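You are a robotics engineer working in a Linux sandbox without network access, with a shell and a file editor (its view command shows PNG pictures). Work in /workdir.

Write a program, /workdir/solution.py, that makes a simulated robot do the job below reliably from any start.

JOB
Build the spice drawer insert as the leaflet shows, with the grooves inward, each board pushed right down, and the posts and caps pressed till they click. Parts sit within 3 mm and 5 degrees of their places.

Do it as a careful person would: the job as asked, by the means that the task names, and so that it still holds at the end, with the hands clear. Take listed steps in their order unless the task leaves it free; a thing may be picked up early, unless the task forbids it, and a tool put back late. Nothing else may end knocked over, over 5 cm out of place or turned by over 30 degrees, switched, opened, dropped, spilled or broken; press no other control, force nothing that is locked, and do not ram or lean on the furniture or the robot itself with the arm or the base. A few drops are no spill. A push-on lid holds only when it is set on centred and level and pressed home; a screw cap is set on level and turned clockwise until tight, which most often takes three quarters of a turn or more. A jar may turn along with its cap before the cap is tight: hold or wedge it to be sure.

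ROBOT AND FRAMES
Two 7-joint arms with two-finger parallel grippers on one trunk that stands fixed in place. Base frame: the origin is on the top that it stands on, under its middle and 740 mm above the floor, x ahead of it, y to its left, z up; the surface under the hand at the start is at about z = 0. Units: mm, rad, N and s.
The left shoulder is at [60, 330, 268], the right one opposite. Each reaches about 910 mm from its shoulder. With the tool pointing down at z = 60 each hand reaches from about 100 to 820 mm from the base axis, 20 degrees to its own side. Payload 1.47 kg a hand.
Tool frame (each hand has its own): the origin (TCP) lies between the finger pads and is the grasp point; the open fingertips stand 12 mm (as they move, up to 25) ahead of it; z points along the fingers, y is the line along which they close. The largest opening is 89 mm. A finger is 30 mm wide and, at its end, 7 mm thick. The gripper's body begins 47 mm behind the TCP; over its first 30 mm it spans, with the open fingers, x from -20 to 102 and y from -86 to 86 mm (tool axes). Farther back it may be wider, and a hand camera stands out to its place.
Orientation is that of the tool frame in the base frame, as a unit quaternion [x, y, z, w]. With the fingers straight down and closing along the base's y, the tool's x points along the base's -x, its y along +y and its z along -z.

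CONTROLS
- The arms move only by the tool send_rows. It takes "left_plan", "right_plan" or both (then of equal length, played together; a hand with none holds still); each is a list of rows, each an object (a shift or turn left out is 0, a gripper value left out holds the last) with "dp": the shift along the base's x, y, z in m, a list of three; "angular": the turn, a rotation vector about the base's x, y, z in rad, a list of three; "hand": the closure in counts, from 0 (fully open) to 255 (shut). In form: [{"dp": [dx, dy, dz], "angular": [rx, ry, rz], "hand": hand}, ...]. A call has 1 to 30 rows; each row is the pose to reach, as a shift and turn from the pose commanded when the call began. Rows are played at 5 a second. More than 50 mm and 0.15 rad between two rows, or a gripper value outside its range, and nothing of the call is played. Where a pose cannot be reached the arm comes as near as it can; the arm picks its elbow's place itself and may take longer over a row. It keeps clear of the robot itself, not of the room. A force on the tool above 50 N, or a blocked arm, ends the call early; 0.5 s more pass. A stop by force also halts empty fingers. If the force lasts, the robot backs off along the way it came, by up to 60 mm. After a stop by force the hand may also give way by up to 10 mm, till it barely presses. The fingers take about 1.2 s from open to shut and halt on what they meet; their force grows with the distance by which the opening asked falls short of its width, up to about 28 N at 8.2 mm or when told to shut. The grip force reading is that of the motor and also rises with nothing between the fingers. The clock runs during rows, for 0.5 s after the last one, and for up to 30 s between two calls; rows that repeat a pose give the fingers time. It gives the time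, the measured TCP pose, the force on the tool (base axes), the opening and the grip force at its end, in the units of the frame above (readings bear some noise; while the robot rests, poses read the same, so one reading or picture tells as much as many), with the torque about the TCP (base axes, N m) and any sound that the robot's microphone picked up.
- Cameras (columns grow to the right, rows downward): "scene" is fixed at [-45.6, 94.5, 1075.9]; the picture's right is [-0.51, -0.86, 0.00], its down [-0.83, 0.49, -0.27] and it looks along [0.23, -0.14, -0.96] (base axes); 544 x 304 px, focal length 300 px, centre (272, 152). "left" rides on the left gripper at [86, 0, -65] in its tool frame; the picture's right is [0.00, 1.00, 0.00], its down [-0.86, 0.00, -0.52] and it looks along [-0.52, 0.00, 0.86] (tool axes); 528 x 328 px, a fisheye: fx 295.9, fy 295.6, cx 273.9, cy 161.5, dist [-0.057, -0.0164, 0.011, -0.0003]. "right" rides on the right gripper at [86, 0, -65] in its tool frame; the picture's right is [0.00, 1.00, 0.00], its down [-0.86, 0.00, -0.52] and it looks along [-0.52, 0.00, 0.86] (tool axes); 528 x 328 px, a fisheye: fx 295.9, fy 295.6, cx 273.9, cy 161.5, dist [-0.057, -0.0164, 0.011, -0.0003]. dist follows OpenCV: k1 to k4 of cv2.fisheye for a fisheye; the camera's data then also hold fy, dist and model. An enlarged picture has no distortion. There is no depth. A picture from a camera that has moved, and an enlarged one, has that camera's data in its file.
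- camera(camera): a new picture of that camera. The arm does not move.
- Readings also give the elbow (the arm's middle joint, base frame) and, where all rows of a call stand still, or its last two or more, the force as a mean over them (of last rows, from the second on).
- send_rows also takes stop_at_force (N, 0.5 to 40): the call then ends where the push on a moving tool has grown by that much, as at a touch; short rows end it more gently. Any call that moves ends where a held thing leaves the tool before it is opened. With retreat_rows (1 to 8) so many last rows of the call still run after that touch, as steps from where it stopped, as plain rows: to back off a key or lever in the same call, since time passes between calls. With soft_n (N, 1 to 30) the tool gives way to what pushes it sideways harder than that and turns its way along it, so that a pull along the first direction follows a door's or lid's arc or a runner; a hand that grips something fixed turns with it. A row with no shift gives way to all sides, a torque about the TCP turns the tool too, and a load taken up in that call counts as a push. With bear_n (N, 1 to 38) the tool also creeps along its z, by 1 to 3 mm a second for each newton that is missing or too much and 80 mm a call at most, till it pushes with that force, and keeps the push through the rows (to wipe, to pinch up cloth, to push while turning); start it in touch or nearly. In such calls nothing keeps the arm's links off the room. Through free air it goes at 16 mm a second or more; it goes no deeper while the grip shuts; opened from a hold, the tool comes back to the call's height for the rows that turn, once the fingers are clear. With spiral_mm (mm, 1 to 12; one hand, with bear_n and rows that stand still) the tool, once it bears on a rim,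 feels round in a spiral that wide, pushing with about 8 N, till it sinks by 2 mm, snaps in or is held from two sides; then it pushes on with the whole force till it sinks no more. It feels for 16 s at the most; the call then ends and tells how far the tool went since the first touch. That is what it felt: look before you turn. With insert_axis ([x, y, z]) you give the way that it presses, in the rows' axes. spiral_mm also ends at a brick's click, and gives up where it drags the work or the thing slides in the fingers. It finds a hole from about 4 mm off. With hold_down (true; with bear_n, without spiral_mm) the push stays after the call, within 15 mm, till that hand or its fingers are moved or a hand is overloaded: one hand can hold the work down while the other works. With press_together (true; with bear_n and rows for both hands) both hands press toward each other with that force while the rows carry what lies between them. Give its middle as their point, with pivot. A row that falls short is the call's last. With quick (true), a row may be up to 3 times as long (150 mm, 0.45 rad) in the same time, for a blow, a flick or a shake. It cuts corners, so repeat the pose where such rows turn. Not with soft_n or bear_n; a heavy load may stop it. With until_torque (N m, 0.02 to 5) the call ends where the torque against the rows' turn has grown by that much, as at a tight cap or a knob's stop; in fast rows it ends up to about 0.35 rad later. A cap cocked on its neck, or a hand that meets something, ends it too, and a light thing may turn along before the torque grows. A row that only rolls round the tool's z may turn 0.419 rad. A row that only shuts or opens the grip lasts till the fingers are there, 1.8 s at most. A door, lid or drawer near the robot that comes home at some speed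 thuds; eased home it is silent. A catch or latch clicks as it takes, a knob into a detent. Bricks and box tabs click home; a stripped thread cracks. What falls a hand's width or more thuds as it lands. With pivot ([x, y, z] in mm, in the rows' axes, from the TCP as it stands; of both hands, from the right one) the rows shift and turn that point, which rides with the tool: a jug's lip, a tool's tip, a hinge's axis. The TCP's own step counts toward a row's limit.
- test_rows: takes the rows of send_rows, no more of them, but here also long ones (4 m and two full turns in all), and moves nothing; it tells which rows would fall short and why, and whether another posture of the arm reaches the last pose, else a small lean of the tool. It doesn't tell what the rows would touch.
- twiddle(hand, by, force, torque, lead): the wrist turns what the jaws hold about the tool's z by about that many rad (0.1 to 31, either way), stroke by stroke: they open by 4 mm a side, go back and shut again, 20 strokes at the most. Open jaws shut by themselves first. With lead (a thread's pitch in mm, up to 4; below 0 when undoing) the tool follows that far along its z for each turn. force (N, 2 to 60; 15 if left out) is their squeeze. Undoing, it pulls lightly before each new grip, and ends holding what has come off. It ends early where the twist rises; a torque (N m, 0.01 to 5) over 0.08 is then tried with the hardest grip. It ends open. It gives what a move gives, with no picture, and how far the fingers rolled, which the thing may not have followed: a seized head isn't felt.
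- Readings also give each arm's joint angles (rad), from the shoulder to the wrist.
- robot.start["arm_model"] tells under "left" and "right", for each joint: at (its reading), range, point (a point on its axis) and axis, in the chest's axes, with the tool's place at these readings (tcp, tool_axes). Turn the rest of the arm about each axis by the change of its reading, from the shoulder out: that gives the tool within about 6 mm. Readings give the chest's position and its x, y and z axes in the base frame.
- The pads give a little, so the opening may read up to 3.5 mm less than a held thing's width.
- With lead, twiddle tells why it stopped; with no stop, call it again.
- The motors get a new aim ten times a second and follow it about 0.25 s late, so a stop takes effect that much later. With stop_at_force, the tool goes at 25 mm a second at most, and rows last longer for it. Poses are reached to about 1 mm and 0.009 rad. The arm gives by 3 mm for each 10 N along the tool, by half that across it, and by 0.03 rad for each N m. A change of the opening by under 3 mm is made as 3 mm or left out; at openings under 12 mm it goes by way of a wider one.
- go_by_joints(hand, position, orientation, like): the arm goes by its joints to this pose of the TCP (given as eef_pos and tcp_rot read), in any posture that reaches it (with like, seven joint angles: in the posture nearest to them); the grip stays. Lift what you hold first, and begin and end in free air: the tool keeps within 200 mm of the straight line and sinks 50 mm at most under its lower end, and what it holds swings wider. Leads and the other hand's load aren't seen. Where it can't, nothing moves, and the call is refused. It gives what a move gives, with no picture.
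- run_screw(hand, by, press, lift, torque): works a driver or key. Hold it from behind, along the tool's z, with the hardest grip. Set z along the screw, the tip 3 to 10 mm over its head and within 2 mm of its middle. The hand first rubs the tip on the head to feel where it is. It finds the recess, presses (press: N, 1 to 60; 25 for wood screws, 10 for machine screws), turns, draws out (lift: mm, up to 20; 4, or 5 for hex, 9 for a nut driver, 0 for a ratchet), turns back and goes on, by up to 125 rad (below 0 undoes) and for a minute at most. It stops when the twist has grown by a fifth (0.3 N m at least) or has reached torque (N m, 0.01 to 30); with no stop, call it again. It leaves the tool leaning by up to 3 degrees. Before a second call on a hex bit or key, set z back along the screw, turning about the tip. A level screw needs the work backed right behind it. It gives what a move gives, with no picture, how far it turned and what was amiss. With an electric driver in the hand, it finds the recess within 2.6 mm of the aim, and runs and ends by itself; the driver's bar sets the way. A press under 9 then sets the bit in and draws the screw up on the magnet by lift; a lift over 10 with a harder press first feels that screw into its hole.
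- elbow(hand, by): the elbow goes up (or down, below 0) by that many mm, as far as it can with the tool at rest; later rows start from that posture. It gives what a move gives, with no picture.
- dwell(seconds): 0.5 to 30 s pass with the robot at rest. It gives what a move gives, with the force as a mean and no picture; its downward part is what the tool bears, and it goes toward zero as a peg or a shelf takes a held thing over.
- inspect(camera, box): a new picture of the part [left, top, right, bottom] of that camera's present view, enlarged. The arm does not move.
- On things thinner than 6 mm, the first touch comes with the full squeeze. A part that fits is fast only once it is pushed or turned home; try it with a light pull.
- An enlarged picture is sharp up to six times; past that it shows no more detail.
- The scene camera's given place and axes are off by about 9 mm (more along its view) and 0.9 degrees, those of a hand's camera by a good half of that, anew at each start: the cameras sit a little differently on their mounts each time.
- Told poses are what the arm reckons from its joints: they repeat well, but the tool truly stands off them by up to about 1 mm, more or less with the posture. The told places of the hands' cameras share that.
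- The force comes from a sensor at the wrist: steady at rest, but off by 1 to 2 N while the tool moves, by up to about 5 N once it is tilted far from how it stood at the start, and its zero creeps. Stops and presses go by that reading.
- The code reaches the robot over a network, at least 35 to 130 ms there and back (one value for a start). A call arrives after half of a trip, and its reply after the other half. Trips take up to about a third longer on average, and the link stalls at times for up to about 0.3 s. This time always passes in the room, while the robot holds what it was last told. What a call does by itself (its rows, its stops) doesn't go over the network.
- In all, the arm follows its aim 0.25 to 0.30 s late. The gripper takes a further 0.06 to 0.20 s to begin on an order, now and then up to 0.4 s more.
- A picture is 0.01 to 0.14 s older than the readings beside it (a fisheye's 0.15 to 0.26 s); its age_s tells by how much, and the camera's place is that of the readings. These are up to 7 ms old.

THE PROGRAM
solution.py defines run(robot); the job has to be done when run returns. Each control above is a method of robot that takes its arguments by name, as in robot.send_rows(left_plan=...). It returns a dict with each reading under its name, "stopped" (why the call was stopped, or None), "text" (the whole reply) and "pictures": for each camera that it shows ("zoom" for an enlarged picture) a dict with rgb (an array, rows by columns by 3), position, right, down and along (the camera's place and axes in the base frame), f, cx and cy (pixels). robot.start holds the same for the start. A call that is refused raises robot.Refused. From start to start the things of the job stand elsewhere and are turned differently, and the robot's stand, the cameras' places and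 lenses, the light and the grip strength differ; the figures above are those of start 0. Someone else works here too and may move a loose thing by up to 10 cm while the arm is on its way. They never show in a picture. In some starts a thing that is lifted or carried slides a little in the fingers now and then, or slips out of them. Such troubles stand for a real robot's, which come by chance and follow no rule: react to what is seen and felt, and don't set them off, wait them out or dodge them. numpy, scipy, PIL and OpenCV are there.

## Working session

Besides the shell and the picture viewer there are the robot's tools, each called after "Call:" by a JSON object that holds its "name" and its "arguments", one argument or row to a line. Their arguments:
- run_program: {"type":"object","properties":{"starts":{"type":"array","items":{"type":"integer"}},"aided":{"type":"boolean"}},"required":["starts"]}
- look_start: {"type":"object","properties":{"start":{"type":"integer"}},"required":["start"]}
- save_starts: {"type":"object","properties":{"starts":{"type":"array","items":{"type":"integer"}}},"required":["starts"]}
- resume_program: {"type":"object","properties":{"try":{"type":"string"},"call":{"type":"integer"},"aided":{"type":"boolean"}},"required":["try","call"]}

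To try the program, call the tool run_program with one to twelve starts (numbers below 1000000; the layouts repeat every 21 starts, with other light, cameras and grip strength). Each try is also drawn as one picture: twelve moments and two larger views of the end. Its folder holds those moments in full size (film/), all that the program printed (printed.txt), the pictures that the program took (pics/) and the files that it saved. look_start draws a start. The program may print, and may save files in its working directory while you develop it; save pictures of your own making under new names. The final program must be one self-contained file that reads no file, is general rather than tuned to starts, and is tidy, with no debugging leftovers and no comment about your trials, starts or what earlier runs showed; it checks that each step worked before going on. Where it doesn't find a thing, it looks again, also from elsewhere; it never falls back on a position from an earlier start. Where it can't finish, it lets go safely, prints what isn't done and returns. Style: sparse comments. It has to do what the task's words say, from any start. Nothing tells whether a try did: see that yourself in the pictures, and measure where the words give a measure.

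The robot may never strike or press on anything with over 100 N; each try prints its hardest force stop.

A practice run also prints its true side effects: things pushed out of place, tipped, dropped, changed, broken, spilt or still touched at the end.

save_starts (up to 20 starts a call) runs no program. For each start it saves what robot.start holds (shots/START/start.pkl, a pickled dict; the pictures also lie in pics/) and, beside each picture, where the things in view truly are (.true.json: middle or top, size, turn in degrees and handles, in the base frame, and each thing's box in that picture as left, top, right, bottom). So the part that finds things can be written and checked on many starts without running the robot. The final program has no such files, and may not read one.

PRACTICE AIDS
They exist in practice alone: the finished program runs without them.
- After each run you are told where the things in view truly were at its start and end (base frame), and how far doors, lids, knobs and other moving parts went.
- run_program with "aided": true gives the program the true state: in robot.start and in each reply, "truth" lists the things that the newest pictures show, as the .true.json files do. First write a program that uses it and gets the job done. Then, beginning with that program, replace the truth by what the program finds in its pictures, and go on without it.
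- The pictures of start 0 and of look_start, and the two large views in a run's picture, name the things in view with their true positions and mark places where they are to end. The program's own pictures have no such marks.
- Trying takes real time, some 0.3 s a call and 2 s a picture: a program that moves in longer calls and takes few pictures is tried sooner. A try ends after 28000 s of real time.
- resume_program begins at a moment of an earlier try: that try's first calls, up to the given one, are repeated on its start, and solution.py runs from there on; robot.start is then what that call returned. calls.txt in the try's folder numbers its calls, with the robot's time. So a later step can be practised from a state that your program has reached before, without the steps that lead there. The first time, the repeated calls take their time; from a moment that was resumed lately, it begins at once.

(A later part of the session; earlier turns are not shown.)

```bash
cd /workdir && sed -n 1,345p src/f_job.py
```

```text
# ---------------------------------------------------------------- the bench

OPEN, SAG, HOVER = 89, 12, 60
POSTURE = (0, -0.4, 0, 2.0, 0, 1.5, -1.57)
SURVEY = {'right': [((310, -180, 440), -90, 24), ((335, 75, 370), -90, 24), ((300, -445, 350), -90, 24),
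                    ((440, -510, 400), -100, 8), ((140, -590, 400), -160, 24)],
          'left': [((150, 160, 420), 70, 24), ((440, 190, 420), 90, 24)]}
CALIBRATION = {'right': [((70, -90, 300), -60, 30), ((-60, -10, 290), -25, 0), ((0, 130, 300), -90, 0),
                         ((0, 80, 230), -100, 35), ((110, 0, 260), -175, 0), ((60, 20, 210), -100, 35)],
               'left': [((-40, 110, 300), 20, 20), ((0, 60, 240), 90, 35), ((-20, 130, 300), -90, 0),
                        ((90, 20, 280), 170, 10)]}


class Bench:
    """Knows where things are, and moves the hands among them."""

    def __init__(self, robot):
        self.arms = self.left, self.right = Arm(robot, 'left'), Arm(robot, 'right')
        self.ground = ground_heights(self.arms)
        self.base, self.loose, self.fitted = None, [], []

    def boxes(self, base=None):
        base = self.base if base is None else base
        boxes = [b for thing in self.loose for b in posed(thing.pose, thing.kind.body)]
        return boxes + [b for thing in self.fitted for b in posed(base @ thing.pose, thing.kind.body)]

    def relief(self):
        return Relief(self.ground, self.boxes() + ([] if self.base is None else posed(self.base, BASE_BODY)))

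    def go(self, arm, T, hand=None):
        """Takes a hand, with what it holds, over everything to the pose."""
        self.park(self.arms[arm is self.left])
        if not self.travel(arm, T, hand):
            self.home(arm)
            if not self.travel(arm, T, hand):
                raise Trouble('there is no clear way')

    def above(self, arm, T, height, hand, least):
        """Takes a hand over the pose: to the height and opening that are wished, or else to those that were tested."""
        self.park(self.arms[arm is self.left])
        if not self.travel(arm, moved(T, dz=height), hand):
            self.go(arm, moved(T, dz=HOVER), least)

    def travel(self, arm, T, hand=None, relief=None):
        path = self.way(arm, T, max(arm.width, hand or 0), arm.load, relief or self.relief())
        if not path:
            return False
        arm.parked = False
        try:
            arm.follow(path, hand=hand)
        except Short:
            return False
        arm.lift_elbow()
        return True

    def way(self, arm, T, opening, load, relief, lead=(), then=()):
        """A clear path to the pose that the arm can follow, between a lead and a sequel if they are given, or None."""
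        A = lead[-1] if lead else arm.aim
        load = skin(posed(load.pose, load.kind.body), 6) if load else np.zeros((0, 3))
        wide = [at_height(arm.outward(Q, 340), max(Q[2, 3], 200)) for Q in (A, T)]
        for via, delay in (([], 0), (wide, 0), ([], 0.3), (wide, 0.4)):
            poses = [Q for a, b in zip([A] + via, via + [T]) for Q in arm.swing(a, b, delay)]
            path = relief.over(poses, [np.r_[arm.points(Q, opening), apply(moved(Q, dz=-SAG), load)] for Q in poses])
            if path:
                verdict = arm.reaches([*lead, *thinned(path, 30 - len(lead) - len(then)), *then], opening)
                if verdict is not None:
                    return path if verdict else None
        return None

    def approach(self, arm, T, opening, load, relief, lead=()):
        """A few poses that lead over to the pose, down to it and up again, or None if the arm has no leeway there."""
        inward = (arm.shoulder - T[:3, 3]) * (1, 1, 0)
        then = [moved(T, *(4 * inward / norm(inward) - (0, 0, 2))), moved(T, dz=HOVER)]
        path = self.way(arm, then[-1], opening, load, relief, lead, then)
        return path and thinned(path, 10) + then

    def home(self, arm):
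        """Takes the arm to its usual posture, high above the table."""
        T = frame((330, 330 * arm.side, 360), wrist(90 * arm.side))
        if not self.travel(arm, T):
            arm.rise(360 - arm.aim[2, 3])
        arm.parked = False
        arm.jump(T, POSTURE)

    def park(self, arm):
        if not arm.parked:
            T = frame((290, 510 * arm.side, 330), wrist(130 * arm.side))
            if not self.travel(arm, T) or arm.wound():
                self.home(arm)
                self.travel(arm, T)
            arm.parked = True

    def wake(self):
        for arm in self.arms:
            x, y, _ = arm.pose[:3, 3]
            arm.follow([frame((min(x, 380), y, 370), arm.pose[:3, :3])], 45, hand=OPEN)
        for arm in self.arms:
            arm.jump(frame((330, 330 * arm.side, 350), wrist(90 * arm.side)), POSTURE)

    def visit(self, arm, T, relief):
        """Takes the hand to the pose if it can be there."""
        hand = None if arm.load else OPEN
        return arm.strain(T) + relief.crowding(arm.points(T, OPEN)) < np.inf and self.travel(arm, T, hand, relief)

    def tour(self, arm, poses):
        """Pictures from those of the poses that the arm can take."""
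        views, relief = [], self.relief()
        self.park(self.arms[arm is self.left])
        if arm.wound():
            self.home(arm)
        for T in poses:
            if self.visit(arm, T, relief):
                views.append(arm.look())
            else:
                log('skipped view', T[:3, 3], relief.crowding(arm.points(T, OPEN)))
        return views

    def survey(self, turn=0):
        return [view for arm in (self.left, self.right) for view in self.tour(
            arm, [eye_pose(eye, yaw + turn, lean) for eye, yaw, lean in SURVEY[arm.name]])]

    def get_to_know(self, turn):
        """Finds the base, learns how the cameras sit, maps the table and finds the parts."""
        views = self.survey(turn)
        self.base = next((T for T in map(spot_base, views[2:] + views[:2]) if T is not None), None)
        if self.base is None:
            raise Lost('the base was not found')
        self.ground, self.loose = ground_heights(self.arms, views, self.base), []
        for arm in (self.left, self.right):
            poses = [eye_pose(self.base[:3, 3] + offset, yaw, lean) for offset, yaw, lean in CALIBRATION[arm.name]]
            more = self.tour(arm, poses)
            base, share = fit(more, BASE_EDGES, self.base, (0, 1, 2, 5), (14, 11, 8, 5, 3, 2, 1.2, 1.2), camera=arm.camera)
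            log('cal', arm.name, len(more), base[:3, 3], round(yaw_of(base), 2), round(share, 2), arm.camera.mount)
            if share < 0.85 or len(more) < 3:
                arm.camera.mount = np.zeros(6)
                raise Lost('the base did not show clearly')
            self.base = base
        self.ground = ground_heights(self.arms, views, self.base)
        self.note(views)
        log('loose', sorted(collections.Counter(t.kind.name + t.kind.__class__.__name__[0] for t in self.loose).items()))

    def take_stock(self, turn):
        """Looks over the table again for the base and, if the hands are empty, for the loose parts."""
        views = self.survey(turn)
        self.find_base(views)
        if not any(arm.load for arm in self.arms):
            self.note(views)
        log('loose', sorted(collections.Counter(t.kind.name + t.kind.__class__.__name__[0] for t in self.loose).items()))

    def find_base(self, views):
        views = [view for view in views if view.camera is self.right.camera]
        guesses, found = [self.base] + [T for T in map(spot_base, views) if T is not None], []
        for T in guesses:
            T = at_height(T, self.base[2, 3]) @ flat(0, 0, 180 * (abs(wrap(yaw_of(T) - yaw_of(self.base))) > 90))
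            for reaches in ((12, 8, 5), (5, 3, 2, 1.2)):
                T, share = fit(views, BASE_EDGES, T, LEVEL, reaches, self.boxes(T))
            found.append((share, T))
            if share > 0.85:
                break
        share, T = max(found, key=lambda f: f[0])
        log('base', gap(self.base, T)[0], round(yaw_of(T) - yaw_of(self.base), 1), [round(f[0], 2) for f in found])
        if share < 0.6:
            raise Lost('the base was not found')
        self.base = T

    def floor(self, kind, T):
        """The height of what a post or cap rests on there."""
        if within(self.base, T[:3, 3], 150, 110):
            return self.base[2, 3]
        return 1.0 if kind is STANDING and self.ground_at(T, 16) > 0 else 0.0

    def ground_at(self, T, reach):
        (x, y), n = np.round((T[:2, 3] - ROOM[::2]) / 2).astype(int), reach // 2
        return self.ground[y - n:y + n + 1, x - n:x + n + 1].max()

    def note(self, views):
        """Lists the loose parts anew; boards that are found in their old places come first."""
        found, known = [], [b for thing in self.fitted for b in posed(self.base @ thing.pose, thing.kind.body)]
        wanted = collections.Counter(kind.name for kind, _ in STEPS[len(self.fitted):])
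        for view in views:
            x, y, _ = view.eye
            area = max(x - 260, TABLE[0]), min(x + 260, TABLE[1]), max(y - 240, TABLE[2]), min(y + 240, TABLE[3])
            for thing in self.loose:
                T = thing.kind.measure(view, thing.pose) if thing.kind in BOARDS else None
                if T is not None and near(T, thing.pose, 3, 2):
                    found.append((4, thing))
            found += [(2 + thing.kind.length / 1000 - norm(thing.pose[:2, 3] - (x, y)) / 10000, thing)
                      for thing in spot_boards(view, area, self.base, known, [kind for kind in BOARDS if wanted[kind.name]])]
            for kind in (LYING, STANDING, CAP):
                found += [(score - norm(T[:2, 3] - (x, y)) / 1000, Thing(kind, at_height(T, self.floor(kind, T))))
                          for score, T in kind.spot(view, area) if not hidden(view.eye, apply(T, (0, 0, kind.top)), known, 3)]
        self.loose = []
        for _, thing in sorted(found, key=lambda f: -f[0]):
            taken = known + [b for other in self.loose for b in posed(other.pose, other.kind.body)]
            P = skin(posed(thing.pose, [(B, half * 0.7) for B, half in thing.kind.body]), 8)
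            if (wanted[thing.kind.name] > 0 or thing.kind not in BOARDS) and self.ground_at(thing.pose, 8) <= 20 and not any(
                    within(B, P, half[0] + 3, half[1] + 3).any() for B, half in taken):
                wanted[thing.kind.name] -= 1
                self.loose.append(thing)

    def track(self, arm, view):
        """Measures the base anew, if enough of it is in view; False where it is not in its place."""
        blockers = self.boxes() + (posed(view.tool @ arm.load.pose, arm.load.kind.body) if arm.load else [])
        if len(find_edges(view, BASE_EDGES, self.base, 1, blockers)[0]) < 30:
            log('track: not in view')
            return True
        base, share = fit([view], BASE_EDGES, self.base, LEVEL, (6, 3, 1.5, 1), blockers)
        log('track', gap(self.base, base)[0], round(yaw_of(base) - yaw_of(self.base), 2), round(share, 2))
        if share > 0.45:
            self.base = base
        return share > 0.45

    def examine(self, arm, kind, T):
        """The pose of a part that is expected about there, or None."""
        view = arm.look()
        if kind in BOARDS:
            return kind.measure(view, T)
        zoom = arm.zoom(view, kind.corners(T, 8))
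        if zoom is None:
            return None
        turns = tuple(yaw_of(T) + np.arange(-12, 13, 4)) if kind is not CAP else (yaw_of(T),)
        starts = [Q for _, Q in kind.spot(zoom, around(T, 65), T[2, 3], 1, 1.0, turns) if norm(gap(T, Q)[0]) < 12]
        seen = next((Q for Q in (kind.measure(zoom, Q) for Q in starts + [T]) if Q is not None), None)
        log('examine', kind.name, len(starts), None if seen is None else (gap(T, seen)[0], round(wrap(yaw_of(seen) - yaw_of(T)), 1)), data=(kind.__class__.__name__, T, seen))
        return seen


# ---------------------------------------------------------------- a board into its grooves

RIM, STRIDE = 55.5, 2.4
ALONG, ACROSS, SKEW, DEPTH, DIP = np.eye(5)


class Entry:
    """Feels a tipped board into its grooves, one end after the other.

    A state tells where the first end's lower corner is (along, across, below the rim) and how the other one differs.
    """

    def __init__(self, arm, goal):
        self.arm, self.size = arm, np.array([arm.load.kind.length / 2, 0, -arm.load.kind.height])
        self.state = -12 * (DEPTH + DIP)
        for yaw in (0, 180):
            self.held = arm.load.pose @ flat(0, 0, yaw)
            self.seat = goal @ self.held
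            if arm.reaches([self.tool(self.state), self.tool(6 * DEPTH - 12 * DIP)]):
                break
        self.move(self.state)
        self.force, self.torque = arm.force, arm.torque

    def tool(self, state):
        along, across, skew, depth, dip = state
        R = Rotation.from_rotvec((0, -dip / 2 / self.size[0], -skew / 2 / self.size[0])).as_matrix()
        return self.seat @ frame(self.size + (along, across, RIM - depth), R) @ frame(-self.size) @ inv(self.held)

    def move(self, *states):
        self.state = states[-1]
        self.arm.send([self.tool(state) for state in states + states[-1:]])

    def bears(self, end):
        """The upward force on the first (1) or the other (-1) end."""
        other = self.held[:3, 3] + self.held[:3, :3] @ (self.size * (-end, 1, 1))
        moment = self.arm.torque - self.torque - np.cross(self.arm.pose[:3, :3] @ other / 1000, self.arm.force - self.force)
        return -end * moment @ self.seat[:3, 1] * 500 / self.size[0]

    def probe(self, end, aside, down, strides):
        """Lowers an end by so many strides, trying further places to the sides as long as it comes to rest."""
        for shift in (0, 1, -2, 3, -4, 5, -6, 7, -8):
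            if shift:
                lifted = self.state - 6 * down
                self.move(lifted, lifted + shift * aside, lifted + shift * aside, self.state + shift * aside)
            while self.bears(end) < 1.3:
                if strides == 0:
                    log('probe', end, self.state)
                    return True
                self.move(self.state + STRIDE * down)
                strides -= 1
            log('rests', end, self.state, round(self.bears(end), 1), round(self.bears(-end), 1))
            strides = max(strides, 1)
        return False

    def abut(self):
        """Slides the first end up to its groove's floor and eases it off again."""
        while (self.force - self.arm.force) @ self.seat[:3, 0] < 1.5:
            if self.state @ ALONG > 5.5:
                raise Trouble('a board found no groove')
            self.move(self.state + 1.2 * ALONG)
        log('abut', self.state, (self.force - self.arm.force) @ self.seat[:3, :3])
        self.move(self.state - (1.2 if self.arm.load.kind.grooves else 2.4) * ALONG)

    def run(self):
        """Gives the tool's goal once both ends are in."""
        along = -1.2
        for _ in range(3):
            self.move(self.state - 12 * DEPTH, along * ALONG - 12 * (DEPTH + DIP), along * ALONG - 6 * DEPTH - 12 * DIP)
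            if not self.probe(1, ACROSS, DEPTH, 5):
                along -= 2.4
                continue
            if self.bears(-1) > 1.3:
                break
            self.abut()
            if self.probe(-1, SKEW, DIP, 5):
                return self.tool(self.state * (ALONG + ACROSS + SKEW) + RIM * DEPTH)
            along = self.state @ ALONG + 2
        raise Trouble('a board did not enter its grooves')


# ---------------------------------------------------------------- the job

STEPS = ([(STANDING, flat(x, y, 0, -11)) for x, y in SOCKETS]
         + [(LONG_SIDE, flat(0, y, 180 * (y > 0), 55)) for y in (95, -95)]
         + [(SHORT_SIDE, flat(x, 0, 90 * np.sign(x), 55)) for x in (135, -135)]
         + [(LONG_DIVIDER, flat(0, y, 0, 50)) for y in (31.7, -31.7)]
         + [(SHORT_DIVIDER, flat(x, 0, 90, 50)) for x in (0, 67.5, -67.5)]
         + [(CAP, flat(x, y, 0, 56)) for x, y in SOCKETS])

TURNS = (None, 0, 0, 20, -20, 10, -10, 0)

Choice = collections.namedtuple('Choice', 'cost tool part tag')


class Job(Bench):
    """Takes the parts to their seats, one by one."""

    def __init__(self, robot):
        super().__init__(robot)
        self.tried, self.ready, self.settled = collections.Counter(), False, np.eye(4)

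    def busy(self):
        return next((arm for arm in self.arms if arm.load), None)

    def ranked(self, arm, relief, items, grip, opening):
        """The items, (cost, pose of the part, tag), at which the hand fits, the cheapest first."""
        choices = [Choice(cost + arm.strain(T @ grip), T @ grip, T, tag) for cost, T, tag in items]
        choices = [c._replace(cost=c.cost + relief.crowding(arm.points(c.tool, opening))) for c in choices if c.cost < np.inf]
        return sorted((c for c in choices if c.cost < np.inf), key=lambda c: c.cost)

    def plan(self, things, targets):
        """The arm, the thing and the grasp with which it is best taken to one of the targets, or None."""
        relief, kind, options, leads = self.relief(), things[0].kind, [], {}
        sources = [(thing.doubt, thing.pose @ turn, thing) for thing in things for turn in kind.turns]
        for arm, grasp in itertools.product(self.arms, kind.grasps):
            picks = self.ranked(arm, relief, sources, grasp.pose, grasp.opening)
            cost = grasp.cost + kind.hands[arm.name] + 3 * self.tried[arm, grasp.pose.tobytes()]
            options.append((cost, arm, grasp, picks, picks and self.ranked(arm, relief, targets, grasp.pose, grasp.width + 9)))
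```

```bash
cd /workdir && sed -n 345,700p src/f_job.py
```

```text
            options.append((cost, arm, grasp, picks, picks and self.ranked(arm, relief, targets, grasp.pose, grasp.width + 9)))
        for _ in range(80):
            options = [option for option in options if option[3] and option[4]]
            if not options:
                break
            _c, arm, grasp, picks, places = min(options, key=lambda o: o[0] + o[3][0].cost + o[4][0].cost)
            self.park(self.arms[arm is self.left])
            if arm.wound():
                self.home(arm)
            key = picks[0].tool.tobytes() + arm.aim.tobytes()
            if key not in leads:
                leads[key] = self.approach(arm, picks[0].tool, grasp.opening, None, relief)
            if not leads[key]:
                del picks[0]
            elif not self.approach(arm, places[0].tool, grasp.width + 9, Thing(kind, inv(grasp.pose)), relief, leads[key]):
                del places[0]
            else:
                thing = picks[0].tag
                thing.pose = picks[0].part
                log('plan', arm.name, kind.name, _, np.round([_c, picks[0].cost, places[0].cost], 1), np.round(picks[0].tool[:2, 3]), np.round(wrist_angles(picks[0].tool)), np.round(wrist_angles(places[0].tool)))
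                return arm, thing, grasp
        return None

    def pick(self, kind, targets):
        """Lifts a part of the kind so that it can be brought to one of the targets; gives the arm."""
        if self.busy():
            return self.busy()
        things = [thing for thing in self.loose if thing.kind is kind]
        for _ in range(8):
            choice = self.plan(things, targets) if things else None
            if choice is None:
                raise Lost(f'no {kind.name} can be taken')
            arm, thing, grasp = choice
            T = thing.pose @ grasp.pose
            yaw, lean = wrist_angles(T)
            self.tried[arm, grasp.pose.tobytes()] += 1
            if kind is not LYING or lean > 0 or not self.visit(arm, view_pose(thing.pose[:3, 3], 190, yaw, 10), self.relief()):
                self.above(arm, T, 105 if kind in BOARDS else 70, OPEN, grasp.opening)
            expected, seen = thing.pose, self.examine(arm, kind, thing.pose)
            if seen is None:
                raise Lost(f'a {kind.name} is not where it was')
            thing.pose = seen
            T = seen @ grasp.pose
            if not near(seen, expected, 8, 12):
                self.tried[arm, grasp.pose.tobytes()] -= 1
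            elif self.approach(arm, T, grasp.opening, None, self.relief()):
                break
        else:
            raise Lost(f'a {kind.name} does not show clearly')
        arm.open_to(grasp.opening)
        if not near(arm.aim, T, 120, 15):
            self.go(arm, moved(T, dz=HOVER))
        arm.follow([moved(T, dz=42)])
        arm.follow([T], 5, stop_at_force=6)
        if not near(arm.pose, T, 3, 2):
            raise Lost(f'the fingers met something on the way to a {kind.name}')
        off = inv(arm.pose) @ T
        arm.shut()
        log('grip', kind.name, arm.width, off[:3, 3], arm.force)
        if not -4.5 < arm.width - grasp.width < 1.5:
            raise Lost(f'the fingers did not close on a {kind.name}')
        self.loose.remove(thing)
        arm.load = Thing(kind, frame(off[:3, 3] * (1, 0, 1)) @ inv(grasp.pose))
        self.tried[arm, grasp.pose.tobytes()] -= 1
        arm.follow([moved(arm.aim, dz=30)], 8)
        return arm

    def hover(self, arm, targets, grip, opening, height, hand=None):
        """Takes the hand to a height above the target that suits best, and gives that choice."""
        relief = self.relief()
        self.park(self.arms[arm is self.left])
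        for _ in range(2):
            for choice in self.ranked(arm, relief, targets, grip, opening)[:16]:
                if self.approach(arm, choice.tool, opening, arm.load, relief):
                    self.above(arm, choice.tool, height, hand, hand)
                    arm.clicked = False
                    return choice
            self.home(arm)
        raise Trouble(f'the {arm.name} hand cannot get to its place')

    def bring(self, arm, targets, height):
        return self.hover(arm, targets, inv(arm.load.pose), arm.width + 9, height).tag

    def seats(self, kind, seat):
        return [(0, self.base @ seat @ turn, seat @ turn) for turn in kind.turns]

    def spots(self, kind, near_to, count):
        """Free places for a part, on the cork or else on the table, each in twelve turns."""
        relief, body = self.relief(), skin([(B, half + (18, 18, 0)) for B, half in kind.body], 8) + (0, 0, 2)
        cork = [self.base @ flat(x, y) for y in (0, 45, -45) for x in (0, 50, -50, 85, -85)]
        table = sorted((flat(x, y) for x in range(180, 520, 55) for y in range(-650, 330, 55)), key=lambda T: norm(gap(T, near_to)[0]))
        poses = (T @ flat(0, 0, yaw) @ kind.rest for T in cork + table for yaw in range(0, 360, 30))
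        return list(itertools.islice((T for T in poses if relief.depth(apply(T, body), 2) < 0), count))

    def align(self, arm, seat, height):
        """Brings the load to a height above its seat, going by what the camera shows; gives the tool's final goal."""
        for _ in range(3):
            view, load = arm.look(), arm.load
            if not self.track(arm, view):
                raise Lost('the base is not where it was')
            if load.kind in BOARDS:
                T, share = fit([view], load.kind.held, view.tool @ load.pose, LEVEL, (3, 1.5, 0.8, 0.5))
                log('in hand', *gap(load.pose, inv(view.tool) @ T) * np.array([[1], [1000]]), round(share, 2), data=(load.kind.name, load.pose))
                if share > 0.6:
                    load.pose = inv(view.tool) @ T
            load.doubt = 1
            goal = self.base @ seat @ inv(load.pose)
            d, w = gap(arm.pose, moved(goal, dz=height))
            log('align', d, 1000 * w)
            if np.abs(d).max() > 3:
                arm.follow([at_height(goal, arm.aim[2, 3])], 15)
                if arm.follow([moved(goal, dz=height)], 5, stop_at_force=3):
                    raise Trouble(f'a {load.kind.name} met something above its seat')
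                continue
            step = np.r_[d, w] * (np.abs(np.r_[d, w]) > (0.75, 0.75, 3, 0.007, 0.007, 0.0055))
            if not step.any():
                break
            arm.send([nudged(arm.aim, step)])
        return moved(arm.aim, dz=goal[2, 3] - arm.pose[2, 3])

    def lower(self, arm, goal, force):
        """Goes down toward the goal until something resists; gives the height that is left."""
        arm.follow([moved(goal, dz=-2)], 5, stop_at_force=force)
        log('lower', round(arm.pose[2, 3] - goal[2, 3], 1), arm.force, arm.torque, arm.clicked)
        return arm.pose[2, 3] - goal[2, 3]

    def sink(self, arm, goal):
        """Lowers a post or a cap to its catch, rubbing it round in growing circles while it rests on the rim."""
        kind = arm.load.kind
        for radius, start in itertools.product((1.2, 2.2, 3.4, 4.6), (0, 180)):
            height = self.lower(arm, goal, 5)
            if height < kind.rim - 3.5 or arm.clicked:
                return
            if height > kind.rim + 3:
                break
            goal = at_height(arm.aim, goal[2, 3]) if radius + start == 1.2 else goal
            middle = at_height(goal, arm.pose[2, 3] - 3)
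            arm.send([middle] + [moved(middle, *(rot('z', start + a) @ (radius, 0, 0))) for a in range(0, 361, 30)] + [middle])
            log('rub', radius, round(middle[2, 3] + 3 - arm.pose[2, 3], 1), arm.force)
        raise Trouble(f'a {kind.name} did not go in')

    def press(self, arm, force, lowest):
        """Presses down in steps, up to the force or a click."""
        for _ in range(16):
            if arm.clicked or arm.force[2] > force - 2 or arm.pose[2, 3] < lowest:
                break
            arm.send([moved(arm.aim, dz=-float(np.clip((force - arm.force[2]) / 4, 1.2, 2.2)))])
            log('press', round(arm.pose[2, 3], 1), arm.force, arm.clicked)

    def release(self, arm):
        arm.load = None
        if arm.force[2] > 8:
            arm.send([moved(arm.aim, dz=(arm.force[2] - 4) / 5)])
        arm.open_to(min(arm.width + 9.5, OPEN))
        arm.rise(70)

    def put_down(self, arm, targets=None):
        """Sets the load down on one of the targets, or as it is on a free place close by."""
        kind = arm.load.kind
        targets = targets or [(k / 12, T, Thing(kind, T)) for k, T in enumerate(self.spots(kind, arm.pose, 72))]
        choice = self.hover(arm, targets, inv(arm.load.pose), arm.width + 9, 45)
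        height = self.lower(arm, moved(choice.tool, dz=-4), 2.5)
        if height > 44:
            raise Trouble(f'a {kind.name} met something on its way down')
        self.loose.append(choice.tag)
        self.release(arm)

    def stand_post(self):
        """Lifts a lying post and stands it on the base's cork, or lays it there if the hand cannot turn it up."""
        targets = [(k / 50, T @ LYING.upright, Thing(STANDING, T)) for k, T in enumerate(self.spots(STANDING, self.base, 36))]
        targets += [(20, T, Thing(LYING, T)) for T in self.spots(LYING, self.base, 12)]
        self.put_down(self.pick(LYING, targets), targets)

    def level(self, arm):
        """Rests a board on a flat place, which levels it in the fingers and tells how far it has slid down in them."""
        spots = self.spots(arm.load.kind, arm.pose, 72)
        choice = self.hover(arm, [(k / 12, T, None) for k, T in enumerate(spots)], inv(arm.load.pose), arm.width + 9, 45)
        self.lower(arm, moved(choice.tool, dz=-6), 7)
        self.press(arm, 12, choice.tool[2, 3] - 8)
        if arm.force[2] < 5:
            raise Trouble('a board did not come to rest')
        T = arm.pose @ arm.load.pose
        log('levelled', round(T[2, 3] - choice.part[2, 3], 1))
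        arm.load = Thing(arm.load.kind, inv(arm.pose) @ flat(T[0, 3], T[1, 3], yaw_of(T), choice.part[2, 3]))
        arm.rise(20)

    def fit_board(self, kind, seat):
        arm = self.pick(kind, self.seats(kind, seat))
        if arm.load.doubt:
            self.level(arm)
        seat = self.bring(arm, self.seats(kind, seat), 95)
        goal = self.align(arm, seat, 70)
        goal = Entry(arm, goal).run()
        heights = [RIM]
        while heights[-1] > 1.5 and (len(heights) < 3 or heights[-3] - heights[-1] > 2):
            heights.append(self.lower(arm, at_height(arm.aim, goal[2, 3]) if heights[1:] else goal, 8))
        self.press(arm, 14, goal[2, 3] - 4)
        height = arm.pose[2, 3] - goal[2, 3]
        if height > 18:
            raise Trouble(f'a {kind.name} stuck on its way down')
        self.fitted.append(Thing(kind, seat, doubt=abs(height) > 1.2 or arm.force[2] < 8))
        self.release(arm)

    def fit_small(self, kind, seat):
        """Presses a post into its socket, or a cap onto its post."""
        arm = self.busy()
        if arm and arm.load.doubt:
            self.put_down(arm)
        for _ in range(4):
            if kind is STANDING and not any(thing and thing.kind is kind for thing in self.loose + [arm.load for arm in self.arms]):
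                self.stand_post()
        arm = self.pick(kind, self.seats(kind, seat))
        seat = self.bring(arm, self.seats(kind, seat), kind.rim + 45)
        goal = self.align(arm, seat, kind.rim + 4)
        self.sink(arm, goal)
        self.press(arm, 40, goal[2, 3] - kind.give)
        if not arm.clicked and arm.force[2] < 5:
            raise Lost(f'a {kind.name} found no seat')
        self.fitted.append(Thing(kind, seat, doubt=not arm.clicked))
        self.release(arm)

    def press_home(self, thing):
        """Presses a part that may not be home with the shut fingertips, which also feel how high it stands."""
        arm, T, board = self.right, self.base @ thing.pose, thing.kind in BOARDS
        top = apply(T, skin(thing.kind.body, 1000))[:, 2].max()
        tips = [(abs(lean) / 4, frame((T[0, 3], T[1, 3], top), wrist(yaw, lean)), None)
                for yaw in range(0, 360, 15) for lean in (0, 10, -10, 20, -20)]
        goal = self.hover(arm, tips, frame((0, 0, -TIP - 8)), 0, 35, 0).tool
        arm.shut()
        goal = frame((T[0, 3], T[1, 3], top) - TIP * goal[:3, 2], goal[:3, :3])
        goal = moved(goal, dz=top - apply(goal, skin(finger_boxes(0), 1000))[:, 2].min())
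        self.lower(arm, goal, 5)
        self.press(arm, 22 if board else 47, goal[2, 3] - 4)
        height, force = arm.pose[2, 3] - goal[2, 3], arm.force[2]
        log('home', thing.kind.name, round(height, 1), force, arm.clicked)
        arm.rise(60)
        thing.doubt = not arm.clicked and not (abs(height) < 2.5 and force > (18 if board else 42))
        if height < -3:
            self.fitted.remove(thing)
            raise Lost(f'a {thing.kind.name} is not on its seat')
        if thing.doubt:
            raise Trouble(f'a {thing.kind.name} is not home')

    def make_room(self):
        """Slides the base a little where a corner lies too close to the arm's column."""
        arm, relief = self.right, Relief(self.ground, [b for thing in self.loose for b in posed(thing.pose, thing.kind.body)])
        rim = skin([box((-150, -110, 6), (150, 110, 6))], 5)
        rim = rim[~within(np.eye(4), rim, 149, 109)]

        def worth(T):
            room = norm(apply(T, np.c_[SOCKETS, np.zeros(4)])[:, :2] - arm.shoulder[:2]).min()
            return min(room, 150) - 0.1 * norm(gap(self.base, T)[0]) - 0.3 * abs(wrap(yaw_of(T) - yaw_of(self.base)))

        poses = [moved(self.base @ flat(0, 0, yaw), dx, dy) for yaw in range(-18, 19, 3)
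                 for dx in range(-36, 37, 4) for dy in range(-36, 37, 4) if np.hypot(dx, dy) <= 36]
        for T in sorted(poses, key=worth, reverse=True):
            if worth(T) < worth(self.base) + 10:
                return
            if relief.depth(apply(T, rim), 6) < 0 and relief.depth(apply(T, rim * (1, 1, 2)), 12) < 0 and all(
                    relief.depth(apply(blend(self.base, T, t), rim), 2) < 0 for t in (0.5, 0.75)):
                break
        log('slide', round(worth(self.base)), round(worth(T)), gap(self.base, T))
        hands = [frame(self.base[:3, 3] + (0, 0, tip_reach(OPEN)), wrist(yaw)) for yaw in range(-180, 180, 30)]
        relief = self.relief()
        hand = min(hands, key=lambda H: sum(arm.strain(Q) + relief.crowding(arm.points(moved(Q, dz=3), OPEN)) for Q in (H, T @ inv(self.base) @ H)))
        self.go(arm, moved(hand, dz=12), OPEN)
        self.lower(arm, moved(hand, dz=-3), 3)
        arm.send([arm.aim] * 3, bear_n=20)
        arm.follow([T @ inv(self.base) @ arm.aim], 4, 0.03, bear_n=20)
        self.base = self.settled = T
        arm.follow([moved(arm.aim, dz=30)], 8)
        self.find_base(self.tour(arm, [view_pose(T[:3, 3], 330, -100, 24)]))
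        log('slid', gap(T, self.base), round(worth(self.base)))

    def withdraw(self):
        """Lifts the hands out of whatever they were doing."""
        for arm in self.arms:
            if not arm.parked:
                if not arm.load:
                    arm.open_to(min(arm.width + 10, OPEN))
                arm.rise(np.clip(170 - arm.aim[2, 3], 5, 90))

    def persist(self, action):
        """Does the action, and after a setback looks round as need be and does it again."""
        lost = False
        for turn in TURNS:
            try:
                if turn is not None:
                    self.withdraw()
                    if lost:
                        self.take_stock(turn)
                return action(turn or 0)
            except Trouble as why:
                print('setback:', why)
                log('SETBACK', why)
                trouble, lost = why, isinstance(why, Lost) and self.ready
        raise trouble

    def step(self):
        if self.fitted and self.fitted[-1].doubt:
            self.press_home(self.fitted[-1])
        elif len(self.fitted) < len(STEPS):
            if len(self.fitted) < 8 and not self.busy() and not near(self.base, self.settled, 15, 5):
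                self.settled = self.base
                self.make_room()
            kind, seat = STEPS[len(self.fitted)]
            (self.fit_board if kind in BOARDS else self.fit_small)(kind, seat)

    def build(self):
        if not self.ready:
            self.wake()
            self.persist(self.get_to_know)
        self.ready = True
        for _ in range(3 * len(STEPS)):
            self.tried.clear()
            self.persist(lambda _: self.step())

    def finish(self):
        """Sets down what is still held, takes the hands away and says what is left to do."""
        for action in (self.withdraw, lambda: self.busy() and self.put_down(self.busy()),
                       lambda: self.park(self.left), lambda: self.park(self.right)):
            with contextlib.suppress(Trouble):
                action()
        left = collections.Counter(kind.name for kind, _ in STEPS[sum(not thing.doubt for thing in self.fitted):])
        print('not fitted: ' + ', '.join(f'{n} x {name}' for name, n in left.items()) if left else 'the insert is built')


def run(robot):
    job = Job(robot)
    try:
        job.build()
    except Trouble as why:
        print('gave up:', why)
        log('TROUBLE', why)
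    job.finish()
```

```bash
cd /workdir && cat exp/devwrap.py; cat lg.sh ar.sh rs.sh mk.sh sub.py; ls runs | tail -30; ls tmp/*.py
```

```text
# ---- dev wrapper
import pickle as _pk, time as _tm
np.set_printoptions(precision=2, suppress=True, linewidth=220, legacy='1.25')
class _Rec:
    def __init__(s, robot):
        s._r=robot; s.start=robot.start; s.Refused=robot.Refused; s._f=open('calls.pkl','wb'); s._n=0; s._t=0
        s._log=open('log.txt','w'); s._d=open('data.pkl','wb'); s._truth=None
        _pk.dump(('start',{},s._pack(robot.start)),s._f)
    def _pack(s,r):
        r=dict(r); r['pictures']={k:dict(p,rgb=cv2.imencode('.png',p['rgb'])[1]) for k,p in (r.get('pictures') or {}).items()}
        return r
    def __getattr__(s,name):
        fn=getattr(s._r,name)
        def call(**kw):
            s._n+=1
            try: r=fn(**kw)
            except s.Refused as e:
                _pk.dump((name,kw,str(e)),s._f); s._f.flush(); log('refused',name,e); raise
            s._t=r.get('t',s._t); s._truth=r.get('truth') or s._truth
            if r.get('stopped') and 'as much as was asked' not in r['stopped']: log('STOP',r['stopped'])
            for l in r['text'].split('\n'):
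                if name!='test_rows' and ('heard' in l or 'leant' in l or 'out of reach' in l): log('   ',l)
            _pk.dump((name,kw,s._pack(r)),s._f); s._f.flush()
            return r
        return call
def log(*a,data=None):
    print(REC._n,'%.0fs'%REC._t,*a,file=REC._log,flush=True)
    if data is not None: _pk.dump((REC._n,a[0],data,{k:(c.mount.copy(),c.table) for k,c in _CAMS.items()}),REC._d); REC._d.flush()
_CAMS={}
_init=Arm.__init__
def _arm_init(self,robot,name): _init(self,robot,name); _CAMS[name]=self.camera
Arm.__init__=_arm_init
_run=run
def run(robot):
    global REC
    REC=_Rec(robot); t=_tm.time(); c=_tm.process_time()
    try: _run(REC)
    finally: log('real %.0f s, cpu %.0f s'%(_tm.time()-t,_tm.process_time()-c))
import base64 as _b64, zlib as _zl
_KINDS=[STANDING,LYING,CAP,*BOARDS]
def _things(l): return [(_KINDS.index(t.kind),t.pose) for t in l]
def _state(job):
    return dict(n=REC._n,settled=job.settled,base=job.base,ground=job.ground,loose=_things(job.loose),fitted=_things(job.fitted),
        arms=[dict(camera=dict(a.camera.__dict__),**{k:getattr(a,k) for k in ('offset','looks','aim','parked','pose','shoulder')}) for a in job.arms])
_step=Job.step
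def _ck(self,*a):
    if not any(x.load for x in self.arms) and len(self.fitted)<len(STEPS):
        open('ck_%d.txt'%REC._n,'wb').write(_b64.b64encode(_zl.compress(_pk.dumps(_state(self)))))
    if len(self.fitted)<len(STEPS): log('STEP',len(self.fitted),STEPS[len(self.fitted)][0].name)
    return _step(self,*a)
Job.step=_ck
if 'RESUME' in globals():
    def _prep(self):
        s=_pk.loads(_zl.decompress(_b64.b64decode(RESUME))); REC._n=s['n']
        self.base,self.ground=s['base'],s['ground']; self.settled=s.get('settled',s['base'])
        self.loose=[Thing(_KINDS[k],T) for k,T in s['loose']]; self.fitted=[Thing(_KINDS[k],T) for k,T in s['fitted']]
        for a,d in zip(self.arms,s['arms']): a.camera.__dict__.update(d.pop('camera')); a.__dict__.update(d)
        _pk.dump(('skip',s['n'],None),REC._f)
    _build=Job.build
    def _b(self): _prep(self); self.ready=True; _build(self)
    Job.build=_b
    _init2=Arm.__init__
    def _arm_init2(self,robot,name):
        robot.start.setdefault('arm_model',{k:{'point':[[0,0,0]]} for k in ('left','right')}); robot.start.setdefault('chest position',[0,0,0])
        _init2(self,robot,name)
    Arm.__init__=_arm_init2
_look=Arm.look
def _look2(arm):
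    v=_look(arm); tr=REC._truth
    if arm.load and tr:
        T=v.tool@arm.load.pose; k=arm.load.kind; c=apply(T@k.body[0][0],(0,0,0))
        t=min(tr,key=lambda t:norm(np.array(t['centre'])-c)); d=np.array(t['centre'])-c
        if norm(d)<40: log('held',k.name,np.round(d@v.tool[:3,:3]).astype(int),'yaw',round(wrap(t['yaw']-yaw_of(T),90)),'tilt',t['tilt'])
    return v
Arm.look=_look2
#!/bin/bash
# lg.sh run [grep -v pattern]   (run may be a glob)
for d in /workdir/runs/$1/; do echo "== $(basename $d)"; grep -E '^[0-9]+ [0-9]+s' $d/log.txt | grep -vE "${2:-XXXX}" | grep -v 'as far as the arm can: row 1$' | sed -E 's/array//g; s/ +/ /g' | cut -c1-200; done
#!/bin/bash
# ar.sh run pattern before after [count]: log lines around a pattern
./lg.sh $1 "${6:-XXXX}" | grep -m${5:-1} -B$3 -A$4 -E "$2" | sed -E 's/^([0-9]+) [0-9]+s /\1 /; s/\(\(/(/; s/\)\)/)/' | cut -c1-130
#!/bin/bash
# rs.sh rundir callno [extra.py]: build a solution that resumes at a checkpoint
cd /workdir; echo "RESUME='$(cat runs/$1/ck_$2.txt)'" > tmp/resume.py; ./mk.sh $3 tmp/resume.py
#!/bin/bash
cd /workdir; cat src/[a-z]*.py $@ exp/devwrap.py > solution.py; python -m py_compile solution.py; wc -l solution.py
def sub(f,a,b,n=1):
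    f='/workdir/src/'+f; s=open(f).read(); assert s.count(a)==n,(f,a,s.count(a)); open(f,'w').write(s.replace(a,b))
def block(f,a,b,new):
    f='/workdir/src/'+f; s=open(f).read(); assert s.count(a)==1,(f,a,s.count(a)); i=s.index(a); j=s.index(b,i) if b else len(s); open(f,'w').write(s[:i]+new+s[j:])
A,B,C,D,E,F='a_core.py b_see.py c_parts.py d_arm.py e_room.py f_job.py'.split()
028_start1
028_start2
028_start3
028_start4
029_start1
029_start10
029_start11
029_start12
029_start2
029_start3
029_start4
029_start5
029_start6
029_start7
029_start8
029_start9
030_start11
031_start11
032_start0
032_start10
032_start13
032_start14
032_start15
032_start16
032_start17
032_start18
032_start19
032_start5
032_start7
032_start9
tmp/a1.py
tmp/a2.py
tmp/a3.py
tmp/a4.py
tmp/a5.py
tmp/a6.py
tmp/b1.py
tmp/b2.py
tmp/b3.py
tmp/b4.py
tmp/c1.py
tmp/c2.py
tmp/c3.py
tmp/c4.py
tmp/c5.py
tmp/c6.py
tmp/c7.py
tmp/c8.py
tmp/c9.py
tmp/col.py
tmp/d1.py
tmp/d2.py
tmp/d3.py
tmp/e1.py
tmp/e2.py
tmp/e3.py
tmp/e4.py
tmp/e5.py
tmp/e6.py
tmp/e7.py
tmp/e8.py
tmp/ed.py
tmp/mos.py
tmp/resume.py
tmp/show.py
tmp/t1.py
tmp/t10.py
tmp/t11.py
tmp/t2.py
tmp/t3.py
tmp/t4.py
tmp/t5.py
tmp/t6.py
tmp/t7.py
tmp/t8.py
tmp/t9.py
tmp/tail.py
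tmp/z.py
```

```bash
cd /workdir && ./lg.sh 032_start14 'held|align|track|press |examine|rests|in hand' | sed -n '/STEP 4/,$p' | head -120
```

```text
495 650s STEP 4 long side
500 656s lower 1.1 [-0.1 -0.1 0.2] [ 0.03 -0.02 0.02] False
511 665s home post 1.1 45.2 False
512 667s STEP 4 long side
514 667s plan right long side 0 [0. 3.1 1.6] [309. 21.] [180. -0.] [-78. -0.]
523 677s grip long side 8.2 [0.84 0.26 0.08] [-0.3 -0.2 -0.4]
527 683s SETBACK a long side slipped out of the fingers
561 721s base [-1.89 0.07 0. ] 0.4 [0.88]
561 721s loose [('capC', 4), ('long dividerB', 2), ('long sideB', 1), ('short dividerB', 3), ('short sideB', 2)]
561 721s STEP 4 long side
563 721s plan right long side 0 [0. 3.1 1.6] [309. 56.] [180. -0.] [-78. -0.]
573 755s grip long side 8.2 [-0.31 0.92 0.17] [-0.6 -0.3 -0.2]
592 775s probe 1 [ -1.2 0. 0. 6. -12. ]
595 778s abut [ 2.4 0. 0. 6. -12. ] [2.44 0.4 0.2 ]
601 784s probe -1 [1.2 0. 0. 6. 0. ]
602 788s lower 8.1 [-1. -0.2 0.5] [-0.02 -0.01 0.01] False
603 789s lower 8.1 [-1.1 -0.2 0.8] [-0.03 0.02 0.02] False
604 790s lower 8.0 [-1.1 -0.1 0.8] [-0.08 -0.02 0.04] False
610 796s STEP 5 long side
615 803s lower 6.6 [-0.6 0.8 0.7] [-0.02 -0.06 0.01] False
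619 806s home long side 6.7 21.6 False
620 808s SETBACK a long side is not home
622 810s STEP 5 long side
627 815s lower 6.4 [-0.2 0. 0.4] [-0.01 -0.03 0.02] False
631 819s home long side 6.7 20.9 False
632 820s SETBACK a long side is not home
634 822s STEP 5 long side
639 828s lower 6.5 [-0.3 0.3 0.1] [ 0.01 -0.06 0.01] False
643 831s home long side 6.4 20.9 False
644 832s SETBACK a long side is not home
646 835s STEP 5 long side
651 840s lower 6.7 [-0.4 0.2 0.6] [-0.05 -0.03 0.02] False
655 843s home long side 6.5 20.6 False
656 845s SETBACK a long side is not home
658 847s STEP 5 long side
663 852s lower 6.5 [-0.3 0. -0.4] [ 0.01 -0.05 0.01] False
667 855s home long side 6.5 20.3 False
668 857s SETBACK a long side is not home
670 859s STEP 5 long side
675 864s lower 6.4 [ 0. -0.2 0. ] [ 0.08 -0.02 0.02] False
679 867s home long side 6.6 20.6 False
680 869s SETBACK a long side is not home
682 871s STEP 5 long side
687 876s lower 6.5 [-0.5 0.4 0.7] [ 0.01 -0.05 0.02] False
691 880s home long side 6.4 21.1 False
692 881s SETBACK a long side is not home
694 883s STEP 5 long side
699 888s lower 6.3 [-0.3 -0.3 0.6] [-0.01 -0.04 0.02] False
703 892s home long side 6.4 20.5 False
704 893s SETBACK a long side is not home
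704 893s TROUBLE a long side is not home
714 910s real 1168 s, cpu 87 s
```

```bash
cd /workdir && ./lg.sh 032_start15 'held|align|track|press |rests|in hand' | head -70; ./lg.sh 032_start16 'held|align|track|press |rests|in hand' | sed -n '/STEP 13/,$p' | head -70
```

```text
== 032_start15
55 75s cal left 4 [ 244.63 -190.9 11.48] 85.85 1.0 [ 0.94 -0.12 -5.58 0.11 5.37 -7.23]
84 112s cal right 6 [ 243.7 -189.16 10.3 ] 86.0 0.99 [2.09 1.52 3.17 3.36 5.95 3.19]
84 112s loose [('capC', 4), ('long dividerB', 2), ('long sideB', 2), ('postL', 3), ('postS', 1), ('short dividerB', 3), ('short sideB', 2)]
84 112s STEP 0 post
84 112s slide 80 137 (([20., 8., 0.]), ([0. , 0. , 0.31]))
87 136s lower 4.5 [-0.2 0.2 0. ] [-0.03 -0.04 0. ] False
96 147s base [-19.49 -7.51 0. ] -18.0 [0.12, 0.99]
96 147s slid (([-19.49, -7.51, 0. ]), ([ 0. , 0. , -0.31])) 81
98 147s plan right post 0 [0. 0.5 0. ] [382. 189.] [-90. -0.] [-94. -0.]
103 154s examine post 1 (([-1.85, 1.13, -2.56]), 0.1)
108 161s grip post 22.1 [0.05 0.09 0.32] [0. 0.1 0.1]
122 176s lower 9.1 [-0.1 0.4 -0.9] [-0.06 -0.02 0. ] False
123 180s rub 1.2 3.5 [ 0. 0.3 -0.9]
124 181s lower 0.5 [0. 0. 0.5] [-0.05 -0.03 0. ] False
131 187s heard: snap
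134 191s STEP 1 post
134 191s slide 81 134 (([32., 4., 0.]), ([0. , 0. , 0.21]))
137 195s lower 4.5 [-0.2 0.5 -0.2] [-0.08 -0.04 0.01] True
145 205s base [-5.31 1.6 0. ] -7.6 [0.23, 1.0]
145 205s slid (([-5.31, 1.6 , 0. ]), ([ 0. , 0. , -0.13])) 117
149 209s plan left post 0 [0.5 0.5 0.1] [323. 267.] [170. -30.] [90. 60.]
154 214s examine post 1 (([-3.04, 1.38, 0. ]), -0.4)
161 223s grip post 22.1 [-0.13 -0.12 0.14] [-0.3 0.2 -0.2]
166 232s lower 6.0 [0.2 0.5 0. ] [-0.02 0. 0.06] False
173 242s plan right post 0 [2.5 0.5 0.3] [ 277. -184.] [-180. -30.] [-180. -30.]
178 248s examine post 1 (([0.77, 2. , 0.34]), -0.1)
183 255s grip post 22.1 [-0.24 -0.18 -0.07] [ 1. 0.4 -0.4]
197 269s lower 1.9 [1. 0.2 0.4] [-0.04 0.18 0.01] False
200 271s heard: snap
203 276s STEP 2 post
203 276s slide 116 141 (([24., 24., 0.]), ([0., 0., 0.]))
206 280s lower 4.3 [-0.3 0.5 0.3] [-0.03 -0.02 0.01] True
214 289s base [-2.06 -5.7 0. ] 2.3 [1.0]
214 289s slid (([-2.06, -5.7 , 0. ]), ([0. , 0. , 0.04])) 145
216 289s plan right post 0 [ 1. 0.6 20. ] [120. 126.] [-140. -0.] [-147. -0.]
221 296s examine post 1 (([0.09, 2.05, 0. ]), 5.6)
226 303s grip post 22.1 [0.06 0.28 0.28] [-0.1 0.6 -0.6]
231 311s lower 5.8 [-0.5 0.3 0.6] [-0.07 -0.02 0.01] False
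237 319s plan left post 0 [1.5 0.9 1. ] [ 281. -172.] [ 33. -22.] [153. 68.]
243 327s examine post 1 (([-0.18, -1.52, 0. ]), 0.1)
250 336s grip post 22.1 [ 0.25 0.03 -0.04] [-0.1 0.4 1.4]
256 349s lower 5.7 [ 0.2 -0.1 0.1] [ 0.02 -0.06 -0.01] False
265 361s plan right post 0 [2.5 2.2 1.4] [ 301. -253.] [-27. 30.] [-177. 30.]
270 367s examine post 1 (([-0.97, 2.2 , 0.26]), -0.3)
275 374s grip post 22.1 [ 0.51 0.19 -0.03] [ 0.8 0.3 -1.1]
286 388s lower 9.7 [-2.6 0.7 0.7] [-0.11 -0.19 -0.08] False
287 392s rub 1.2 3.2 [-1.1 -0.3 -0.3]
288 393s lower 1.3 [-1.8 0.5 0.2] [-0.09 -0.23 -0.06] False
292 397s heard: snap
295 401s STEP 3 post
300 405s plan left post 1 [ 5.7 4.7 20. ] [ 89. 224.] [-30. 50.] [123. 50.]
303 412s left hand out of reach, approached as far as the arm can: row 12 (row 12: the arm would meet the robot's body; short by 25.0 mm and 0.0 rad)
308 420s SETBACK there is no clear way
310 422s STEP 3 post
314 424s SETBACK no post can be taken
344 461s base [-1.09 1.78 0. ] 0.2 [1.0]
344 461s loose [('capC', 4), ('long dividerB', 2), ('long sideB', 2), ('postL', 1), ('short dividerB', 3), ('short sideB', 2)]
344 461s STEP 3 post
344 461s SETBACK no post can be taken
348 483s skipped view [150. 212.47 325.92] 0
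374 515s base [ 0.03 -0.24 0. ] -0.0 [1.0]
374 515s loose [('capC', 4), ('long dividerB', 2), ('long sideB', 2), ('short dividerB', 3), ('short sideB', 2)]
374 515s STEP 3 post
374 515s SETBACK no post can be taken
408 570s base [0.31 0.24 0. ] 0.1 [1.0]
408 570s loose [('capC', 4), ('long dividerB', 2), ('long sideB', 2), ('postL', 1), ('short dividerB', 3), ('short sideB', 2)]
408 570s STEP 3 post
412 589s SETBACK no post can be taken
412 589s skipped view [159.11 211.68 325.92] 0
966 1097s STEP 13 cap
971 1103s lower 0.7 [-0.4 -1.2 0.5] [ 0.15 -0.03 -0.01] False
976 1107s home short divider 0.5 22.0 False
977 1108s STEP 13 cap
979 1108s plan right cap 0 [2.5 0.5 0. ] [ 404. -536.] [180. -30.] [-116. -30.]
984 1114s examine cap 1 (([ 1.24, -1.09, 0. ]), 0.0)
989 1120s grip cap 0.0 [-0.28 -0.23 -0.07] [-0.1 -1.2 0.6]
989 1120s SETBACK the fingers did not close on a cap
1023 1159s base [-0.56 0.16 0. ] 0.1 [0.78]
1023 1159s loose [('capC', 4)]
1023 1159s STEP 13 cap
1025 1159s plan right cap 0 [1.2 0.5 1.6] [ 118. -628.] [ 90. -15.] [-146. -15.]
1030 1181s examine cap 1 (([-0.17, 0.15, 0. ]), 0.0)
1035 1187s grip cap 26.9 [-0.22 -0.59 0.04] [ 0.4 -1.3 0.5]
1047 1202s lower 3.0 [-0.3 -1.7 1.5] [ 0.14 0.04 -0.03] False
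1050 1204s heard: snap
1053 1208s STEP 14 cap
1055 1208s plan right cap 0 [0. 0.5 0. ] [ 194. -640.] [90. -0.] [169. -0.]
1060 1215s examine cap 1 (([-0.29, -1.88, 0. ]), 0.0)
1065 1222s grip cap 26.9 [ 0.7 0.01 -0.12] [-0.4 -1. 0.3]
1079 1236s lower 7.2 [-0.6 -0.7 0.7] [ 0.08 -0.03 -0.01] False
1080 1239s rub 1.2 0.0 [-3.8 -3.9 7.7]
1081 1240s lower 6.8 [ 0.1 -0.9 -0.2] [ 0.14 0.02 -0.01] False
1082 1244s rub 1.2 -0.2 [-1.4 -1.7 6.2]
1083 1245s lower 6.7 [-0.1 -1. -0.3] [ 0.15 -0.02 -0.01] False
1084 1249s rub 2.2 3.2 [-0.5 -3.6 -0.8]
1085 1250s lower 2.6 [-1.4 -2.2 1.3] [ 0.1 0.02 -0.01] False
1098 1262s STEP 15 cap
1103 1267s lower 2.3 [ 0. -1. 1.4] [ 0.15 -0.02 -0.01] False
1110 1273s heard: snap
1110 1273s home cap 1.0 34.0 True
1111 1274s STEP 15 cap
1113 1274s plan right cap 0 [0. 0.5 0. ] [ 206. -592.] [90. -0.] [-116. -0.]
1118 1280s examine cap 1 (([-0.46, -0.22, 0. ]), 0.0)
1123 1286s grip cap 26.5 [-0.28 -0.04 0.09] [ 0. -0.8 0.7]
1135 1302s lower 7.1 [-0.4 -0.9 0.7] [ 0.12 -0.01 -0.01] False
1136 1306s rub 1.2 0.8 [-2.2 -3.4 5.6]
1137 1307s lower 6.3 [-0.4 -0.9 0.9] [ 0.09 0.01 -0.01] False
1138 1311s rub 1.2 -0.1 [-2.6 -4.3 7. ]
1139 1312s lower 6.2 [-0.3 -0.5 0.2] [ 0.06 -0.05 -0.01] False
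1140 1315s rub 2.2 3.1 [ 0.6 -2.7 0.3]
1141 1316s lower 2.2 [-0.1 -2.1 1.1] [ 0.08 0.01 -0.01] False
1147 1321s heard: snap
1150 1325s STEP 16 cap
1150 1325s SETBACK no cap can be taken
1184 1365s base [0.53 1.15 0. ] 0.3 [0.67]
1184 1365s loose [('capC', 1)]
1184 1365s STEP 16 cap
1184 1365s SETBACK no cap can be taken
1218 1416s base [-0.18 0.01 0. ] -0.1 [0.68]
1218 1416s loose [('capC', 1)]
1218 1416s STEP 16 cap
1218 1416s SETBACK no cap can be taken
1222 1436s skipped view [150. 212.47 325.92] 0
1248 1466s base [-0.06 -0.62 0. ] 0.0 [0.88]
1248 1466s loose [('capC', 1)]
1248 1466s STEP 16 cap
1248 1466s SETBACK no cap can be taken
1282 1519s base [0.2 0.55 0. ] 0.3 [0.76]
1282 1519s loose [('capC', 1)]
1282 1519s STEP 16 cap
1282 1519s SETBACK no cap can be taken
1286 1538s skipped view [159.11 211.68 325.92] 0
1312 1568s base [-0.12 -0.18 0. ] -0.4 [0.75]
1312 1568s loose [('capC', 1)]
1312 1568s STEP 16 cap
1312 1568s SETBACK no cap can be taken
1346 1620s base [ 0.3 -0.17 0. ] 0.1 [0.74]
1346 1620s loose [('capC', 1)]
1346 1620s STEP 16 cap
```

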